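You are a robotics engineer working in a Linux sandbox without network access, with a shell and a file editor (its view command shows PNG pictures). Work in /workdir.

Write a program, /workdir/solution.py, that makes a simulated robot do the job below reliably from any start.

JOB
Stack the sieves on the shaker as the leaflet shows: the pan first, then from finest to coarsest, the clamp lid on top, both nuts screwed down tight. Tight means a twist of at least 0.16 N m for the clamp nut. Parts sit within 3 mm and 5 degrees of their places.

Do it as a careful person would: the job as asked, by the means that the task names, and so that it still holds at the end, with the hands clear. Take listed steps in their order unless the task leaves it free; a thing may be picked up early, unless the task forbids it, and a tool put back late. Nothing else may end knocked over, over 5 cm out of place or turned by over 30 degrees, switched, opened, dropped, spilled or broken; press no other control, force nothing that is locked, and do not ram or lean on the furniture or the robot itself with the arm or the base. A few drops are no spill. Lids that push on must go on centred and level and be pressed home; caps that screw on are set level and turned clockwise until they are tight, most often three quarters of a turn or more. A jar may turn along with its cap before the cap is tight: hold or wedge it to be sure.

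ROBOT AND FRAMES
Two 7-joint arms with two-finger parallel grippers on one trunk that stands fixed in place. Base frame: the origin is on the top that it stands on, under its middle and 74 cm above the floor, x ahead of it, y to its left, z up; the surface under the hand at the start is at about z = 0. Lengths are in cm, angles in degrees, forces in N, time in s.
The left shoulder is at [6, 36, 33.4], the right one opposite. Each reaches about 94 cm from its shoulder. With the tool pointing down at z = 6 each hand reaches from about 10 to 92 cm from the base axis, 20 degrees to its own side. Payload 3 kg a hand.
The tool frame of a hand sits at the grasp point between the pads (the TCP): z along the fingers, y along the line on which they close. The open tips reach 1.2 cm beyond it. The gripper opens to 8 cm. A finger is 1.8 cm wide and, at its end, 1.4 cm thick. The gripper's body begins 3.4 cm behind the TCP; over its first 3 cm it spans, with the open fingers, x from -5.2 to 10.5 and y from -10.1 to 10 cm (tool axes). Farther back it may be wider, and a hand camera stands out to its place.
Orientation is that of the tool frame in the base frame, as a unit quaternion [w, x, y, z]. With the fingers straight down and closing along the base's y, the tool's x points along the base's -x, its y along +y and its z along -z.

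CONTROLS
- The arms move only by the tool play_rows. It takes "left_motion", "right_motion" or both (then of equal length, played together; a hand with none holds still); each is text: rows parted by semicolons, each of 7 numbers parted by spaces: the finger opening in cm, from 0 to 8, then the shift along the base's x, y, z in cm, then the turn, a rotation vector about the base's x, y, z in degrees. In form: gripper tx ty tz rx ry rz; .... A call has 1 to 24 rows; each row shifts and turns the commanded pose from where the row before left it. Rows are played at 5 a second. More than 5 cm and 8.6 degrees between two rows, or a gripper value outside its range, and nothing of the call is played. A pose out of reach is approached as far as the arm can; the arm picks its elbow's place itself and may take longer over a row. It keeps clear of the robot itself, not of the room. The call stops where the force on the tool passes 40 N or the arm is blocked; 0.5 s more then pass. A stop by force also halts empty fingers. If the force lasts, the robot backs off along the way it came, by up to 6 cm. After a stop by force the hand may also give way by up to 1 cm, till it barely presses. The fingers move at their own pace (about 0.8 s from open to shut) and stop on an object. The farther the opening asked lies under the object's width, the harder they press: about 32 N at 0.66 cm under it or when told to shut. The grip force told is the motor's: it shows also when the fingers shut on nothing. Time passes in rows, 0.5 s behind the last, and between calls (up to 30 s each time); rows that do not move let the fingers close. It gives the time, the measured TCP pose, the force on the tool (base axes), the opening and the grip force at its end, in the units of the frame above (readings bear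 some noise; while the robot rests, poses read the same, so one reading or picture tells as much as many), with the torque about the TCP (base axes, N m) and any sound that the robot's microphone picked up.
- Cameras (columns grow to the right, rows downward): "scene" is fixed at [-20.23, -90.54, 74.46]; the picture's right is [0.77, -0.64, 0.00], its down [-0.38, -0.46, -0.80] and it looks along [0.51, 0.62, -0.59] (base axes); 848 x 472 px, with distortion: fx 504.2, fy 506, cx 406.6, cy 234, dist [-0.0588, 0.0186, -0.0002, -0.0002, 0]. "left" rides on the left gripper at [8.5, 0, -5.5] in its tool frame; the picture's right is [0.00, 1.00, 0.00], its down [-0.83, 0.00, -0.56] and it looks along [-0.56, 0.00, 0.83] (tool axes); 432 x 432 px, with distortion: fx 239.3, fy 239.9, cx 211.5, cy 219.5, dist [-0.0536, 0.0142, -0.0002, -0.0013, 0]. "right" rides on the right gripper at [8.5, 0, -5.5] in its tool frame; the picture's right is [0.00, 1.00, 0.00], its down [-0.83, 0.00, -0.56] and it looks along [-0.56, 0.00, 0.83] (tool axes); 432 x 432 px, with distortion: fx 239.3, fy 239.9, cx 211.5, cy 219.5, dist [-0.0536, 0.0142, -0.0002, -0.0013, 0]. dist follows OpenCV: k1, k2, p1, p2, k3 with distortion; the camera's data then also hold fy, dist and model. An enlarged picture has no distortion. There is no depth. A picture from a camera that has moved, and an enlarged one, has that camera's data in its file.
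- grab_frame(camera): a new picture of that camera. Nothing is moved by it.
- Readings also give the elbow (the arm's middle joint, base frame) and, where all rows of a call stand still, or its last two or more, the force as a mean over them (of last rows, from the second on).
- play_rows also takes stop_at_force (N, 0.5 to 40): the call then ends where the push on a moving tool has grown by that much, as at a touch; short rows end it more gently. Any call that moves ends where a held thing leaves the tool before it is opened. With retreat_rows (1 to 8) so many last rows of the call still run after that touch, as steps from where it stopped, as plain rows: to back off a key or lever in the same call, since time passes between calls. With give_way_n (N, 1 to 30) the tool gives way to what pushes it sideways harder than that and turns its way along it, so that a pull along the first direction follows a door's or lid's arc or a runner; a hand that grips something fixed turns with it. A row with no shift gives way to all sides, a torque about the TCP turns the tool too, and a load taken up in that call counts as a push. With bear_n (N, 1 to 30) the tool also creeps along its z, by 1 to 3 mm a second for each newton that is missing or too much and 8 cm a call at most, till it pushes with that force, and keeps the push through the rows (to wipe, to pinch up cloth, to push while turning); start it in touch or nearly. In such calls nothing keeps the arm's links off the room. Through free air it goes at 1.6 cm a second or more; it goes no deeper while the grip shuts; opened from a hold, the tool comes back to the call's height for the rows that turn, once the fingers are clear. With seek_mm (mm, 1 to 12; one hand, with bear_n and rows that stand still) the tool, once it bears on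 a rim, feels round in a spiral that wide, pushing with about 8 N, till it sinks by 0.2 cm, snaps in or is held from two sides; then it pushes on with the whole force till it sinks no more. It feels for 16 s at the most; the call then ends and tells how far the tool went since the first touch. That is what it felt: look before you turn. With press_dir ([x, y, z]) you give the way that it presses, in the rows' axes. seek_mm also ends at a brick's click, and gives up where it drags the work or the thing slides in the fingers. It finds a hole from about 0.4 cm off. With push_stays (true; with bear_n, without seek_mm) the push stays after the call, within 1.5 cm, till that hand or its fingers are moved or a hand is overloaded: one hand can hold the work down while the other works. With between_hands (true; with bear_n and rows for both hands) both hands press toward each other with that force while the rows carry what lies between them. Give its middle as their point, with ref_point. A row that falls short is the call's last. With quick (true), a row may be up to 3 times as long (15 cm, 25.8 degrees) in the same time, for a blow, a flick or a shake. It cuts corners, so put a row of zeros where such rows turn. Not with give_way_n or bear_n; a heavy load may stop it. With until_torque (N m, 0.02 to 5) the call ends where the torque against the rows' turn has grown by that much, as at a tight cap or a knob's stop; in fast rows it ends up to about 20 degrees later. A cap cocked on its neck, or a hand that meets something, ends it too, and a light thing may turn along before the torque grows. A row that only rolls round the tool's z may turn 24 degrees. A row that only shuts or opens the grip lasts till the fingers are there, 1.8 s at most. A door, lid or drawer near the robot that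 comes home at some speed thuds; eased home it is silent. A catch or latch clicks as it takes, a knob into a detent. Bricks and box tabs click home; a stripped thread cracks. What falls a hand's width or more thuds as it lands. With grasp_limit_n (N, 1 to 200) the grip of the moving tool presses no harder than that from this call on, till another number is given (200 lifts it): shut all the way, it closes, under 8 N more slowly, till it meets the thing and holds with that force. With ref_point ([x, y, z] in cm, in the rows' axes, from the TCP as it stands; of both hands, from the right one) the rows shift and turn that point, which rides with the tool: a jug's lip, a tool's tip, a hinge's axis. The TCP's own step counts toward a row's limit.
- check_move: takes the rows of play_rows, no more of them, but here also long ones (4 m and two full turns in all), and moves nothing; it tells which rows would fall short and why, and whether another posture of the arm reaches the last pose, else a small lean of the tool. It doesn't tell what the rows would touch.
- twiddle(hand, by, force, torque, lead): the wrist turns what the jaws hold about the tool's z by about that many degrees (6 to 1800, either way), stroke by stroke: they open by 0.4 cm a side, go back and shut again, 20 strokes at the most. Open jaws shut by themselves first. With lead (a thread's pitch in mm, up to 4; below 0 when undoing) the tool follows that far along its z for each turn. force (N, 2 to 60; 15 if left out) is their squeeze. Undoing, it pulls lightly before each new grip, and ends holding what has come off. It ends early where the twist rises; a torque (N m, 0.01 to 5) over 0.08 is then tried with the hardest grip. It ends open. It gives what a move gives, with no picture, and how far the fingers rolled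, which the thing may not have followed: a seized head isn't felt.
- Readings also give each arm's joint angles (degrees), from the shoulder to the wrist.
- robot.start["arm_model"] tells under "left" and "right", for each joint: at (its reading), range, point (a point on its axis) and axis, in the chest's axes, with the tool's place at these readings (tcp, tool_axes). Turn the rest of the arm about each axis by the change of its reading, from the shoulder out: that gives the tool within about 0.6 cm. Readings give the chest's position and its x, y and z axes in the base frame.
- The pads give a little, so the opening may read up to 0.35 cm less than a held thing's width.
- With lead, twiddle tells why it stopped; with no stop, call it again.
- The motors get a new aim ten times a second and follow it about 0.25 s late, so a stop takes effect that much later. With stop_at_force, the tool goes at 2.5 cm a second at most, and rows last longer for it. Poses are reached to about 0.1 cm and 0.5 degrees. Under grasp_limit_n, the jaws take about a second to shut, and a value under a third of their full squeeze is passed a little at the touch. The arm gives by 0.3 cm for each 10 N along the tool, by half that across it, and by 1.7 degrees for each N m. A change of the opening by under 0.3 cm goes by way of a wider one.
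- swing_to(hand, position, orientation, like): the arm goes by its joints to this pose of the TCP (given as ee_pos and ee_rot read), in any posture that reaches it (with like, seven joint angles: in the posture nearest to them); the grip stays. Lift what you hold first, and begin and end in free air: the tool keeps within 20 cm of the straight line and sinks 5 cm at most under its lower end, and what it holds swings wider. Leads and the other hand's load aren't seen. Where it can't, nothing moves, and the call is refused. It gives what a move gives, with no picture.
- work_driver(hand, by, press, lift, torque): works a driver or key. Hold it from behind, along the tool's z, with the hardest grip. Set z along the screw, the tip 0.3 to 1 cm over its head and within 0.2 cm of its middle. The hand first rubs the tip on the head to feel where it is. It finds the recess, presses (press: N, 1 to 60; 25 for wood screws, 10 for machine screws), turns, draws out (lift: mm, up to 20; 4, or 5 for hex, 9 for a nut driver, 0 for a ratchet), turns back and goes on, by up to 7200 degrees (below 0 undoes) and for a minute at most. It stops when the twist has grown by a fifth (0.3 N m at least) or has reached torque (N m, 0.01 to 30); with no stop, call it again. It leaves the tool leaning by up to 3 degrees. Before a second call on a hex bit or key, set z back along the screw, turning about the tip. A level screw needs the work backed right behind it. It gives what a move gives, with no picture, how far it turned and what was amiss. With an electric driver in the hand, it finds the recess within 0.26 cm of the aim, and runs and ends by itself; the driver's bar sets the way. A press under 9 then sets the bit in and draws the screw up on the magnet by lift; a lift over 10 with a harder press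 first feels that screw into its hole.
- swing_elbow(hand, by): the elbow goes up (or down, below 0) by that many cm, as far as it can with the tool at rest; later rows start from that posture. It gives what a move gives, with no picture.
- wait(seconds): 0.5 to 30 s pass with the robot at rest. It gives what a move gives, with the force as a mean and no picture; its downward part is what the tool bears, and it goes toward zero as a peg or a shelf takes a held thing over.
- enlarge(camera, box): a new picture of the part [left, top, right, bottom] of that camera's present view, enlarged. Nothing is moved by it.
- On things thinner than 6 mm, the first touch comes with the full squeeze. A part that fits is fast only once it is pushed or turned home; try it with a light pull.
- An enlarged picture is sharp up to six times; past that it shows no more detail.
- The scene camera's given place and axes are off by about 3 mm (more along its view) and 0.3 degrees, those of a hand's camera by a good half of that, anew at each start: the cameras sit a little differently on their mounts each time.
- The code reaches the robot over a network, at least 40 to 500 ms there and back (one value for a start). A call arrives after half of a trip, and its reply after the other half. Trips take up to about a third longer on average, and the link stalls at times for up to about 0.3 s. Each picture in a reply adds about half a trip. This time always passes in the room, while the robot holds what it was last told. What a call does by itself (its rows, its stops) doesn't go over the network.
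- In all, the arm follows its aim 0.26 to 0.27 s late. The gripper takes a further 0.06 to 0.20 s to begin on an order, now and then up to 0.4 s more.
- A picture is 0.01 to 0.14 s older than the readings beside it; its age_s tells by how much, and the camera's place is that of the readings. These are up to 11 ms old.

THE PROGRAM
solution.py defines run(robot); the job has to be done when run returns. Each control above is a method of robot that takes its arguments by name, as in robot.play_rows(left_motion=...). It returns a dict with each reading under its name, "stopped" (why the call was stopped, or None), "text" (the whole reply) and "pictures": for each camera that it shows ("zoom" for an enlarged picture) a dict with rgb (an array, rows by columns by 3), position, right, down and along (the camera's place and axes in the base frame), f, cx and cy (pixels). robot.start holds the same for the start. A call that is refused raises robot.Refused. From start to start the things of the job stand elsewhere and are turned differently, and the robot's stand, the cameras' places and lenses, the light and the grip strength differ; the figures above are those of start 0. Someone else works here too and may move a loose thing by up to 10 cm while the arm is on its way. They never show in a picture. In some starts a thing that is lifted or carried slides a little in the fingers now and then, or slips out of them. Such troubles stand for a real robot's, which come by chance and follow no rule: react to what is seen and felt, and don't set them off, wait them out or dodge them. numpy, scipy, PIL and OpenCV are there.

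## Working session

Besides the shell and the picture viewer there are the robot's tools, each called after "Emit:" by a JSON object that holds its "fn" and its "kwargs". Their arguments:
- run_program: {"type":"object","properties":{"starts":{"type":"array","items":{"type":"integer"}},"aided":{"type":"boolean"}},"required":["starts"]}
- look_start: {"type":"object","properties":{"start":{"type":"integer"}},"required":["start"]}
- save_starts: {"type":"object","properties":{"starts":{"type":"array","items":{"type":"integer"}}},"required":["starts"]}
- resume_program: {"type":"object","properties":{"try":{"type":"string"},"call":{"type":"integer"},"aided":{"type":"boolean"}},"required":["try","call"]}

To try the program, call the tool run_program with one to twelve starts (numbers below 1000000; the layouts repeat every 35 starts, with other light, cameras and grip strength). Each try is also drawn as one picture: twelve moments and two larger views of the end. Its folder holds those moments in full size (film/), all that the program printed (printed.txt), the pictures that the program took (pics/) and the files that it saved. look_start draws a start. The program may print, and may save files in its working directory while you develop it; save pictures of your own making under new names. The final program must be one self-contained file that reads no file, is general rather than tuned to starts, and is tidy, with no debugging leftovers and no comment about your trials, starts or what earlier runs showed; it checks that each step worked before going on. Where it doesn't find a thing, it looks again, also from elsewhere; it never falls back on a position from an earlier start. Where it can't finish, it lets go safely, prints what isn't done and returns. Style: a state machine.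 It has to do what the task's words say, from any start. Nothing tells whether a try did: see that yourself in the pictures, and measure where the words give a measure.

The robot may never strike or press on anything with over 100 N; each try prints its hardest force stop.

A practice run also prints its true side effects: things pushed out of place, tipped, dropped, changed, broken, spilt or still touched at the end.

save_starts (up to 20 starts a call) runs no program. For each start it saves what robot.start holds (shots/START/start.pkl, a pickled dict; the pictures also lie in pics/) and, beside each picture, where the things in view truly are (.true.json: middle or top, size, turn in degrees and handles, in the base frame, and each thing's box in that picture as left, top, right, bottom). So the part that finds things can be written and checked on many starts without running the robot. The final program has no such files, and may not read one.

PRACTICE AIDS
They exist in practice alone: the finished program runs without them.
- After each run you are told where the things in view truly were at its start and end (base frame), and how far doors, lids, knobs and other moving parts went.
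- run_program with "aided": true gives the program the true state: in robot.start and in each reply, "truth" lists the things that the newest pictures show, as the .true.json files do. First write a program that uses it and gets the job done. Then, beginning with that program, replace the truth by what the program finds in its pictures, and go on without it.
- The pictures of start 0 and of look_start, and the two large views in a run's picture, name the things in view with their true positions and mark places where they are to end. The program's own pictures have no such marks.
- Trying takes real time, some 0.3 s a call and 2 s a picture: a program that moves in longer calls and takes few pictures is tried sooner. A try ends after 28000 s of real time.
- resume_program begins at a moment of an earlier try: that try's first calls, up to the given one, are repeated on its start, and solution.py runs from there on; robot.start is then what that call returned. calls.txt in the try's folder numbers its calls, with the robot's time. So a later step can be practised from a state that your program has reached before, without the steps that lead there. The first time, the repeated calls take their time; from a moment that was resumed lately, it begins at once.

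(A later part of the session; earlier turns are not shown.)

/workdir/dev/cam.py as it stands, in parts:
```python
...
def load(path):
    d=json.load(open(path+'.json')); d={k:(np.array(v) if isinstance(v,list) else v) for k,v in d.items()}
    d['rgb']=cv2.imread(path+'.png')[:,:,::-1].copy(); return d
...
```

```bash
cd /workdir && cat dev/survey_collect.py dev/lib0.py dev/cam.py dev/sheet.py && cat tab.txt | head -80
```

```text
CAMT=Pose(np.array([8.5,0,-5.5]),np.array([[0,1,0],[-.8264,0,-.5631],[-.5631,0,.8264]]).T)
def run(robot):
    st=dict(robot.start)
    arms={h:Arm(h,robot.start) for h in('left','right')}
    ob=Obstacles(-68); ob.box(Pose.upright(55,0,0),[35,50,26.5])
    def swing(h,goal):
        a=arms[h]; q0=np.array(st[h+'_joint angles'])
        path=a.route(q0,goal,ob)
        if path is None: print('no route',h,goal); return False
        for u,v in zip(path,path[1:]):
            for q in a.legs(u,v,12):
                t=a.tool(q); x,y,z,w=Rotation.from_matrix(t.r).as_quat()
                try: r=robot.swing_to(hand=h,position=t.p.tolist(),orientation=[w,x,y,z],like=q.tolist())
                except robot.Refused as e: print('refused',h,q,e); return False
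                st.update(r)
                if r['stopped']: print(r['stopped'])
        return True
    def view(h,c,R):
        pose=Pose(np.array(c,float)-R@CAMT.p,R)
        q,cost=arms[h].best_posture(pose,ob)
        if q is None: print('no posture',h,c); return False
        return swing(h,q)
    def zoom(h,pic,P,rad):
        v=np.array([pic['right'],pic['down'],pic['along']])@(np.array(P)-pic['position'])
        x,y=v[:2]/v[2]; k=1-.0536*(x*x+y*y)+.0142*(x*x+y*y)**2; u,w=pic['f']*x*k+pic['cx'],pic['fy']*y*k+pic['cy']; s=max(36,pic['f']*rad/v[2])
        if min(u,w)<s or u>432-s or w>300: return
        robot.enlarge(camera=h,box=[int(u-s),int(w-s),int(u+s),int(w+s)])
    done=set(); T=[robot.start['truth']]
    swing('right',Arm.PARKED)
    for h,ys in(('left',(12,42)),('right',(-12,-40))):
        for y in ys:
            if view(h,[43,y,55],rot_y(30)@DOWN):
                r=robot.grab_frame(camera=h); pic=r['pictures'][h]
                for t in r['truth']:
                    k=(t['name'],tuple(t['centre']))
                    if t['name']!='leaflet' and k not in done and abs(t['centre'][1]-y)<(16 if abs(y)<20 else 30):
                        done.add(k); zoom(h,pic,np.add(t['centre'],[0,0,1]),t['size'][0]*.65)
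                T.append(r['truth'])
        swing(h,Arm.PARKED)
    import json; json.dump(T,open('truth.json','w'))
import numpy as np, pickle, time
from scipy.spatial.transform import Rotation as Rot
def q2R(q): return Rot.from_quat([q[1],q[2],q[3],q[0]]).as_matrix()
def R2q(R):
    x,y,z,w=Rot.from_matrix(R).as_quat(); return [float(w),float(x),float(y),float(z)]
def rv(v): return Rot.from_rotvec(np.radians(v)).as_matrix()
DOWN=np.diag([-1.,1,-1])
def tool(yaw=0,pitch=0,roll=0):
    # pitch>0 turns the camera's view towards straight down
    return rv([0,0,yaw])@rv([0,pitch,0])@rv([roll,0,0])@DOWN
CAM=np.array([8.5,0,-5.5])
class Bot:
    def __init__(s,robot):
        s.r=robot; s.st=dict(robot.start); s.grip={'left':8,'right':8}; s.n=0
    def up(s,r):
        s.st.update(r); s.last=r; return r
    def pos(s,h): return np.array(s.st[h+'_ee_pos'],float)
    def R(s,h): return q2R(s.st[h+'_ee_rot'])
    def show(s,h,tag=''):
        st=s.st
        print(tag,h,'t',st['clock'],'pos',st[h+'_ee_pos'],'rot',st[h+'_ee_rot'],'F',st[h+'_force'],'T',st[h+'_torque'],'w',st[h+'_grip_width'],'gf',st[h+'_grip_force'],'q',st[h+'_joint angles'],'stop',s.last.get('stopped'))
        extra=[l for l in s.last['text'].split('\n') if not any(l.startswith(k) for k in('clock','left_','right_','chest','left joints','right joints'))]
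        if extra: print('    ',extra)
    def rows(s,h,d,w=(0,0,0),step=4.,astep=7.,grip=None,n=None):
        if grip is not None: s.grip[h]=grip
        d=np.array(d,float); w=np.array(w,float)
        n=n or max(1,int(np.ceil(max(np.linalg.norm(d)/step,np.linalg.norm(w)/astep))))
        return ['%.2f %.4f %.4f %.4f %.4f %.4f %.4f'%(s.grip[h],*(d/n),*(w/n))]*n
    def play(s,h,rows,**k):
        for i in range(0,len(rows),24):
            r=s.up(s.r.play_rows(**{h+'_motion':';'.join(rows[i:i+24])},**k))
            if r['stopped']: break
        return r
    def rel(s,h,d,w=(0,0,0),step=4.,astep=7.,grip=None,n=None,**k):
        return s.play(h,s.rows(h,d,w,step,astep,grip,n),**k)
    def go(s,h,p,R=None,step=4.,astep=7.,grip=None,**k):
        w=np.zeros(3) if R is None else np.degrees(Rot.from_matrix(R@s.R(h).T).as_rotvec())
        return s.rel(h,np.array(p)-s.pos(h),w,step,astep,grip,**k)
    def camgo(s,h,c,R,**k):
        return s.go(h,np.array(c)-R@CAM,R,**k)
    def pic(s,cam):
        return s.r.grab_frame(camera=cam)['pictures'][cam]
    def zoom(s,cam,box):
        return s.r.enlarge(camera=cam,box=[int(round(b)) for b in box])['pictures']['zoom']
    def zoomat(s,cam,P,rad):
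        if cam=='scene': c=s.r.start['pictures']['scene']; pos,A=c['position'],np.array([c['right'],c['down'],c['along']])
        else:
            c=s.r.start['pictures'][cam]; R=s.R(cam); pos=s.pos(cam)+R@CAM
            A=np.array([[0,1,0],[-.8264,0,-.5631],[-.5631,0,.8264]])@R.T
        v=A@(np.array(P)-pos); x,y=v[0]/v[2],v[1]/v[2]; r2=x*x+y*y; k=1+c['dist'][0]*r2+c['dist'][1]*r2*r2
        u=c['f']*x*k+c['cx']; w=c['fy']*y*k+c['cy']; h=c['f']*rad/v[2]
        H,W=c['rgb'].shape[:2]
        return s.zoom(cam,[max(0,u-h),max(0,w-h),min(W,u+h),min(H,w+h)])
import json,cv2,numpy as np
def load(path):
    d=json.load(open(path+'.json')); d={k:(np.array(v) if isinstance(v,list) else v) for k,v in d.items()}
    d['rgb']=cv2.imread(path+'.png')[:,:,::-1].copy(); return d
def proj(c,P):
    v=(np.atleast_2d(P)-c['position'])@np.array([c['right'],c['down'],c['along']]).T
    x,y=v[:,0]/v[:,2],v[:,1]/v[:,2]
    if 'dist' in c:
        k1,k2,p1,p2,k3=c['dist']; r2=x*x+y*y; k=1+k1*r2+k2*r2*r2
        x,y=x*k+2*p1*x*y+p2*(r2+2*x*x),y*k+p1*(r2+2*y*y)+2*p2*x*y
    return np.stack([c['f']*x+c['cx'],c.get('fy',c['f'])*y+c['cy']],1)
def ray(c,uv):
    x,y=(uv[0]-c['cx'])/c['f'],(uv[1]-c['cy'])/c.get('fy',c['f'])
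    if 'dist' in c:
        x,y=cv2.undistortPoints(np.array([[[x,y]]],float),np.eye(3),c['dist'])[0,0]
    d=c['right']*x+c['down']*y+c['along']; return d/np.linalg.norm(d)
def tri(obs):
    A=np.zeros((3,3));b=np.zeros(3)
    for c,uv in obs:
        d=ray(c,uv); M=np.eye(3)-np.outer(d,d); A+=M; b+=M@c['position']
    P=np.linalg.solve(A,b); return P.round(2),[ (proj(c,P)[0]-uv).round(1).tolist() for c,uv in obs]
def onz(c,uv,z):
    d=ray(c,uv); return c['position']+d*(z-c['position'][2])/d[2]
import sys,glob,cv2,numpy as np,os
# usage: sheet.py rundir [from to] [cols]
d=sys.argv[1]; a=int(sys.argv[2]) if len(sys.argv)>2 else 1; b=int(sys.argv[3]) if len(sys.argv)>3 else 9999
cols=int(sys.argv[4]) if len(sys.argv)>4 else 4
ims=[]
for f in sorted(glob.glob(d+'/pics/*.png')):
    n=os.path.basename(f); k=int(n.split('_')[0])
    if a<=k<=b:
        im=cv2.imread(f)
        if im.shape[:2]!=(432,432):
            s=432/im.shape[0]; im=cv2.resize(im,None,fx=s,fy=s); w=im.shape[1]; im=im[:432,(w-432)//2:(w-432)//2+432].copy()
        cv2.putText(im,n[:-4],(3,14),0,.5,(0,255,255),1); ims.append(im)
while len(ims)%cols: ims.append(ims[0]*0)
cv2.imwrite('/workdir/v.png',np.vstack([np.hstack(ims[i:i+cols]) for i in range(0,len(ims),cols)]))
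0 L [48.28, -5.03, 40.78] R [46.25, -51.82, 43.96] cam [-20.23 -90.54  74.46] 504.2 (472, 848, 3) hand f 239.3 (432, 432, 3) [6.0, 36.0, 0.0] [-0.02, 0.0, 33.4]
     sieve pan [19.5, -21.3, 1.9] [10.6, 10.6, 3.8] -130.0  
     finest sieve [28.7, 24.0, 1.9] [10.6, 10.6, 3.8] 113.0 hidden 
     fine sieve [43.4, -34.3, 1.9] [10.6, 10.6, 3.8] 100.0  
     coarsest sieve [18.7, -54.2, 1.9] [10.6, 10.6, 3.8] 140.0  
     clamp lid [50.0, 15.2, 2.1] [20.4, 10.6, 4.2] 68.0  
     clamp nut [46.3, -61.1, 1.0] [3.6, 3.8, 2.0] 87.0  
     clamp nut [45.3, -46.8, 1.0] [3.6, 3.8, 2.0] -25.0  
     leaflet [63.5, -23.4, 13.3] [42.0, 19.3, 26.5] -94.0  
1 L [53.25, 9.62, 42.36] R [45.57, -30.02, 39.57] cam [ -5.82 -10.02 115.12] 480.1 (472, 848, 3) hand f 239.3 (432, 432, 3) [6.0, 36.0, 0.0] [0.0, 0.0, 33.38]
     sieve pan [22.6, -5.8, 1.9] [10.6, 10.6, 3.8] -95.0  
     finest sieve [18.5, 51.1, 1.9] [10.6, 10.6, 3.8] -80.0  
     fine sieve [37.6, -12.4, 1.9] [10.6, 10.6, 3.8] -55.0  
     coarse sieve [18.4, 23.3, 1.9] [10.6, 10.6, 3.8] -46.0  
     coarsest sieve [20.9, -24.9, 1.9] [10.6, 10.6, 3.8] 92.0  
     clamp lid [36.5, 47.0, 2.1] [20.4, 10.6, 4.2] -90.0  
     clamp nut [47.6, 1.3, 1.0] [3.6, 3.8, 2.0] -125.0  
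     clamp nut [51.3, -26.2, 1.0] [3.6, 3.8, 2.0] 109.0  
     leaflet [67.1, 14.3, 13.3] [42.0, 19.3, 26.5] -91.0  
2 L [52.18, -2.58, 38.73] R [69.43, -36.01, 38.7] cam [ 4.45 89.4  62.97] 442.0 (472, 848, 3) hand f 239.3 (432, 432, 3) [6.0, 36.0, 0.0] [0.0, 0.01, 33.39]
     sieve pan [32.3, -12.9, 1.9] [10.6, 10.6, 3.8] 56.0  
     finest sieve [19.9, 41.9, 1.9] [10.6, 10.6, 3.8] 110.0  
     fine sieve [47.4, -20.5, 1.9] [10.6, 10.6, 3.8] 82.0  
     coarse sieve [14.9, 22.3, 1.9] [10.6, 10.6, 3.8] -95.0  
     coarsest sieve [27.3, -37.7, 1.9] [10.6, 10.6, 3.8] 162.0  
     clamp lid [44.8, 26.0, 2.1] [20.4, 10.6, 4.2] -58.0  
     clamp nut [38.7, -38.9, 1.0] [3.6, 3.8, 2.0] 44.0  
     clamp nut [45.8, -3.1, 1.0] [3.6, 3.8, 2.0] 170.0  
     leaflet [66.9, 5.0, 13.3] [42.0, 19.3, 26.5] -90.0  
3 L [64.79, 19.57, 35.39] R [46.95, -28.93, 44.84] cam [  3.25 -14.83 114.41] 546.7 (472, 848, 3) hand f 239.3 (432, 432, 3) [6.0, 36.0, 0.0] [0.0, -0.01, 33.41]
     sieve pan [18.8, -3.1, 1.9] [10.6, 10.6, 3.8] -27.0  
     finest sieve [17.3, 52.0, 1.9] [10.6, 10.6, 3.8] -67.0  
     fine sieve [38.1, -24.6, 1.9] [10.6, 10.6, 3.8] -44.0  
     coarse sieve [22.3, 29.8, 1.9] [10.6, 10.6, 3.8] -177.0  
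     coarsest sieve [48.8, 6.9, 1.9] [10.6, 10.6, 3.8] 166.0  
     clamp lid [42.6, 41.8, 2.1] [20.4, 10.6, 4.2] -73.0  
     clamp nut [44.0, -9.7, 1.0] [3.6, 3.8, 2.0] -82.0  
     clamp nut [33.9, -10.0, 1.0] [3.6, 3.8, 2.0] -27.0  
     leaflet [66.7, 15.0, 13.3] [42.0, 19.3, 26.5] -90.0  
4 L [60.27, 12.77, 40.75] R [42.06, -34.86, 40.95] cam [ -2.52 -27.69 120.92] 495.5 (472, 848, 3) hand f 239.3 (432, 432, 3) [6.0, 36.0, 0.0] [0.0, -0.01, 33.41]
     sieve pan [17.0, 11.2, 1.9] [10.6, 10.6, 3.8] 149.0  
     finest sieve [26.1, 46.0, 1.9] [10.6, 10.6, 3.8] 178.0  
     fine sieve [45.2, -10.5, 1.9] [10.6, 10.6, 3.8] 91.0  
     coarse sieve [22.7, 29.7, 1.9] [10.6, 10.6, 3.8] 92.0  
     coarsest sieve [14.5, -12.3, 1.9] [10.6, 10.6, 3.8] 11.0  
     clamp lid [43.3, 38.8, 2.1] [20.4, 10.6, 4.2] -95.0  
     clamp nut [53.8, -41.2, 1.0] [3.6, 3.8, 2.0] 175.0  
     clamp nut [34.8, -19.9, 1.0] [3.6, 3.8, 2.0] 93.0  
     leaflet [66.0, 15.2, 13.3] [42.0, 19.3, 26.5] -93.0  
5 L [48.16, 5.93, 39.53] R [47.51, -28.73, 42.71] cam [-27.02 149.52 129.26] 626.8 (472, 848, 3) hand f 239.3 (432, 432, 3) [6.0, 36.0, 0.0] [-0.01, 0.01, 33.41]
     finest sieve [27.2, 56.8, 1.9] [10.6, 10.6, 3.8] 145.0  
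     fine sieve [44.5, -7.3, 1.9] [10.6, 10.6, 3.8] -30.0  
     coarse sieve [29.9, 32.1, 1.9] [10.6, 10.6, 3.8] -103.0  
     clamp lid [46.9, 40.6, 2.1] [20.4, 10.6, 4.2] -95.0  
     clamp nut [44.4, -19.2, 1.0] [3.6, 3.8, 2.0] -180.0  
     clamp nut [34.1, -21.0, 1.0] [3.6, 3.8, 2.0] -120.0  
     leaflet [66.3, 10.1, 13.3] [42.0, 19.3, 26.5] -90.0  
6 L [60.14, 1.89, 43.83] R [52.42, -44.26, 37.34] cam [-13.22  -6.98 123.96] 624.9 (472, 848, 3) hand f 239.3 (432, 432, 3) [6.0, 36.0, 0.0] [0.02, -0.0, 33.41]
     sieve pan [16.0, 2.9, 1.9] [10.6, 10.6, 3.8] -48.0  
     fine sieve [31.9, -27.6, 1.9] [10.6, 10.6, 3.8] -121.0  
     coarse sieve [27.7, 43.8, 1.9] [10.6, 10.6, 3.8] 56.0  
     coarsest sieve [14.6, -17.4, 1.9] [10.6, 10.6, 3.8] -145.0  
     clamp lid [49.5, 47.6, 2.1] [20.4, 10.6, 4.2] -89.0  
     clamp nut [31.1, -15.3, 1.0] [3.6, 3.8, 2.0] 46.0  
     clamp nut [52.5, -17.5, 1.0] [3.6, 3.8, 2.0] -167.0  
     leaflet [52.6, 9.7, 13.3] [42.0, 19.3, 26.5] -84.0  
7 L [47.89, -7.72, 45.03] R [40.8, -56.14, 36.44] cam [ -4.16 -17.84 122.85] 626.8 (472, 848, 3) hand f 239.3 (432, 432, 3) [6.0, 36.0, 0.0] [0.0, -0.01, 33.41]
     sieve pan [15.7, -9.5, 1.9] [10.6, 10.6, 3.8] -137.0  
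     finest sieve [29.8, 49.0, 1.9] [10.6, 10.6, 3.8] -169.0  
     fine sieve [53.2, -28.1, 1.9] [10.6, 10.6, 3.8] -179.0  
     coarse sieve [25.2, 24.1, 1.9] [10.6, 10.6, 3.8] 0.0  
     coarsest sieve [29.4, -39.2, 1.9] [10.6, 10.6, 3.8] 118.0  
     clamp lid [47.2, 42.6, 2.1] [20.4, 10.6, 4.2] -87.0  
     clamp nut [43.1, -22.6, 1.0] [3.6, 3.8, 2.0] -51.0  
     clamp nut [46.1, -10.3, 1.0] [3.6, 3.8, 2.0] 106.0  
     leaflet [67.1, 1.9, 13.3] [42.0, 19.3, 26.5] -90.0  
8 L [47.59, -9.39, 41.7] R [33.76, -46.48, 41.89] cam [-29.76 -19.28 155.33] 626.8 (472, 848, 3) hand f 239.3 (432, 432, 3) [6.0, 36.0, 0.0] [0.0, 0.0, 33.39]
     sieve pan [50.7, -59.1, 1.9] [10.6, 10.6, 3.8] -121.0  
     finest sieve [27.7, 20.2, 1.9] [10.6, 10.6, 3.8] 9.0  
     fine sieve [26.8, -38.1, 1.9] [10.6, 10.6, 3.8] -111.0  
```

```bash
cd /workdir && python dev/sheet.py runs/013_start3 1 16 4 && ls runs/013_start3 runs/013_start3/pics | head -60
```

```text
runs/013_start3:
calls.txt
film
film.png
pics
printed.txt
solution.py
truth.json

runs/013_start3/pics:
000_left.json
000_left.png
000_right.json
000_right.png
000_scene.json
000_scene.png
005_left.json
005_left.png
006_zoom.json
006_zoom.png
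007_zoom.json
007_zoom.png
009_left.json
009_left.png
010_zoom.json
010_zoom.png
011_zoom.json
011_zoom.png
012_zoom.json
012_zoom.png
018_right.json
018_right.png
019_zoom.json
019_zoom.png
021_zoom.json
021_zoom.png
022_zoom.json
022_zoom.png
024_right.json
024_right.png
```

View /workdir/v.png

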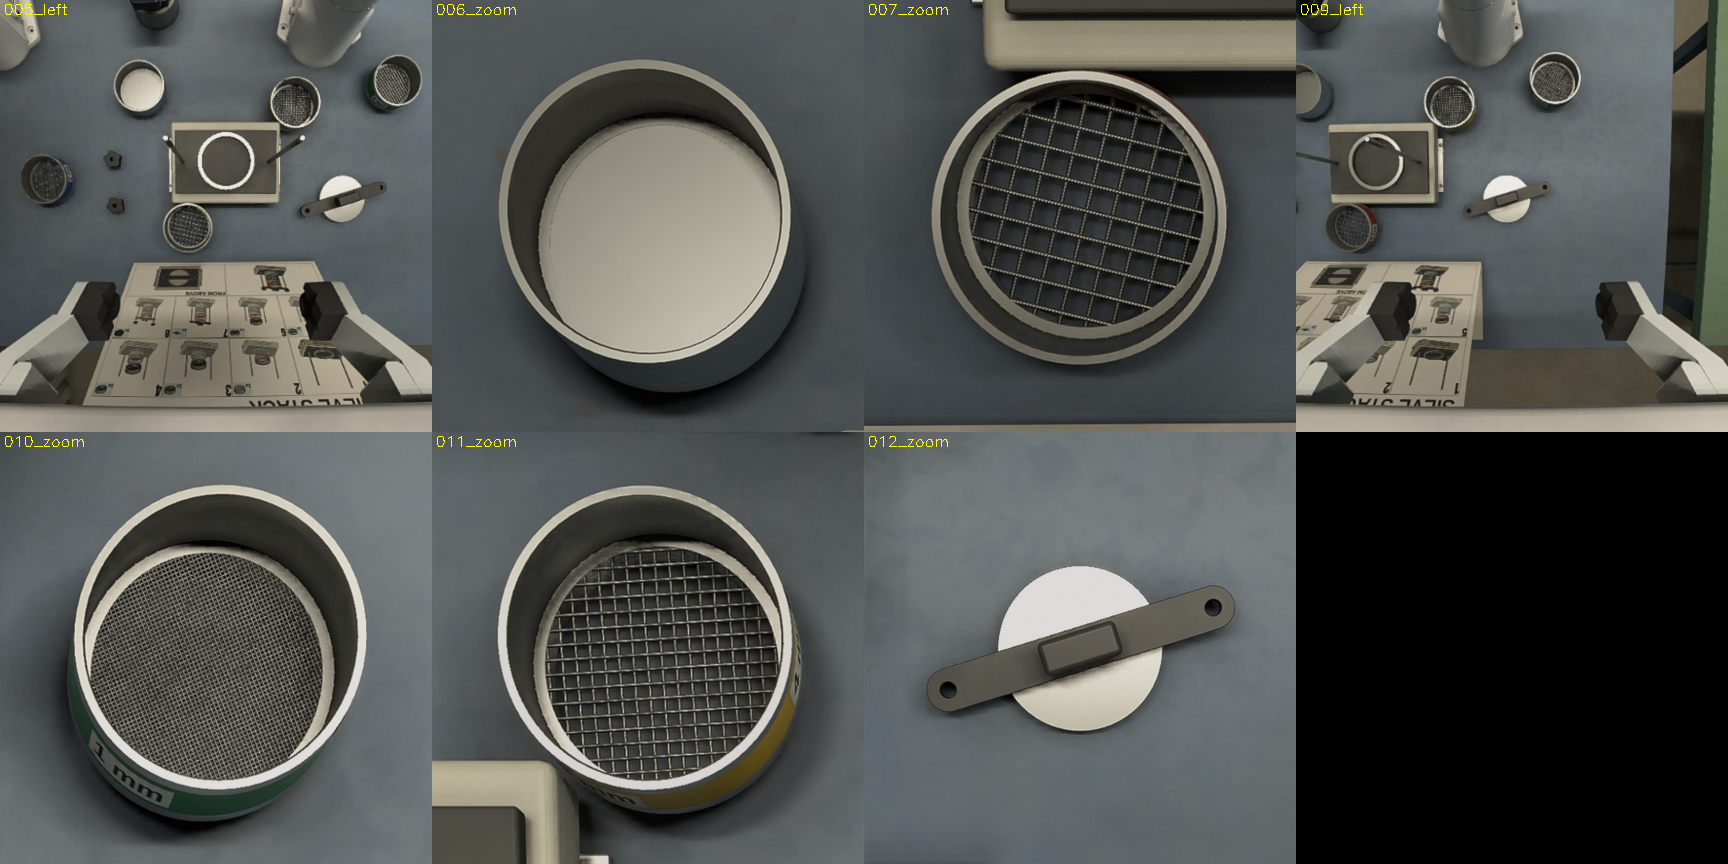

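```bash
cd /workdir && cat runs/013_start3/pics/005_left.json; echo; cat runs/013_start3/pics/006_zoom.json; echo; python -c "
import json
T=json.load(open('runs/013_start3/truth.json')); print(T[1])"; cat runs/013_start3/calls.txt | head -12; python - <<'E'
import pickle
s=pickle.load(open('/workdir/shots/3/start.pkl','rb'))
print(s.keys()); p=s['pictures']['left']; print({k:v for k,v in p.items() if k!='rgb'}); print(s['left_ee_pos'],s['left_ee_rot'])
E
ls runs/005_start1/pics/*.png | wc -l; python dev/sheet.py runs/006_start1 10 90 5
```

```text
{"position": [42.95, 12.0, 54.98], "right": [0.0021, 1.0, -0.0016], "down": [0.9971, -0.002, 0.0762], "along": [0.0762, -0.0017, -0.9971], "f": 239.3, "cx": 211.5, "cy": 219.5, "fy": 239.9, "dist": [-0.0536, 0.0142, -0.0002, -0.0013, 0], "model": "radial", "age_s": 0.041}
{"position": [42.94, 11.99, 55.03], "right": [0.0018, 1.0, -0.002], "down": [0.9971, -0.0016, 0.0754], "along": [0.0754, -0.0021, -0.9971], "f": 1356.0, "cx": 630.6, "cy": 982.1, "age_s": 0.044}
[{'name': 'sieve pan', 'centre': [18.8, -3.1, 1.9], 'size': [10.6, 10.6, 3.8], 'yaw': -27.0, 'tilt': 0, 'foot_top_z': [0.0, 3.8]}, {'name': 'finest sieve', 'centre': [17.3, 52.0, 1.9], 'size': [10.6, 10.6, 3.8], 'yaw': -67.0, 'tilt': 0, 'foot_top_z': [0.0, 3.8]}, {'name': 'fine sieve', 'centre': [38.1, -24.6, 1.9], 'size': [10.6, 10.6, 3.8], 'yaw': -44.0, 'tilt': 0, 'foot_top_z': [0.0, 3.8]}, {'name': 'coarse sieve', 'centre': [22.3, 29.8, 1.9], 'size': [10.6, 10.6, 3.8], 'yaw': -177.0, 'tilt': 0, 'foot_top_z': [0.0, 3.8]}, {'name': 'coarsest sieve', 'centre': [48.8, 6.9, 1.9], 'size': [10.6, 10.6, 3.8], 'yaw': 166.0, 'tilt': 0, 'foot_top_z': [0.0, 3.8]}, {'name': 'clamp lid', 'centre': [42.6, 41.8, 2.1], 'size': [20.4, 10.6, 4.2], 'yaw': -73.0, 'tilt': 0, 'foot_top_z':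 [0.0, 4.2]}, {'name': 'clamp nut', 'centre': [44.0, -9.7, 1.0], 'size': [3.6, 3.8, 2.0], 'yaw': -82.0, 'tilt': 0, 'foot_top_z': [0.0, 2.0]}, {'name': 'clamp nut', 'centre': [33.9, -10.0, 1.0], 'size': [3.6, 3.8, 2.0], 'yaw': -27.0, 'tilt': 0, 'foot_top_z': [0.0, 2.0]}, {'name': 'leaflet', 'centre': [66.7, 15.0, 13.3], 'size': [42.0, 19.3, 26.5], 'yaw': -90.0, 'tilt': 0, 'foot_top_z': [0.0, 26.5]}]
1 1.8 s swing_to
2 3.6 s swing_to
3 5.4 s swing_to
4 5.5 s grab_frame
5 5.7 s enlarge
6 5.9 s enlarge
7 8.4 s swing_to
8 8.5 s grab_frame
9 8.6 s enlarge
10 8.7 s enlarge
11 8.8 s enlarge
12 11.1 s swing_to
dict_keys(['stopped', 'text', 'clock', 'left_ee_pos', 'left_ee_rot', 'left_force', 'left_torque', 'left_grip_width', 'left_grip_force', 'left_joint angles', 'left_elbow', 'right_ee_pos', 'right_ee_rot', 'right_force', 'right_torque', 'right_grip_width', 'right_grip_force', 'right_joint angles', 'right_elbow', 'chest position', 'chest axes', 'pictures', 'arm_model'])
{'position': array([56.25, 19.5 , 40.93]), 'right': array([1.e-03, 1.e+00, 1.e-04]), 'down': array([ 0.8264, -0.0009,  0.563 ]), 'along': array([ 5.630e-01, -5.000e-04, -8.264e-01]), 'f': 239.3, 'cx': 211.5, 'cy': 219.5, 'fy': 239.9, 'dist': array([-0.0536,  0.0142, -0.0002, -0.0013,  0.    ]), 'model': 'radial', 'age_s': 0.029}
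[64.79, 19.57, 35.39] [0.0, 0.0, 1.0, 0.0]
21
```

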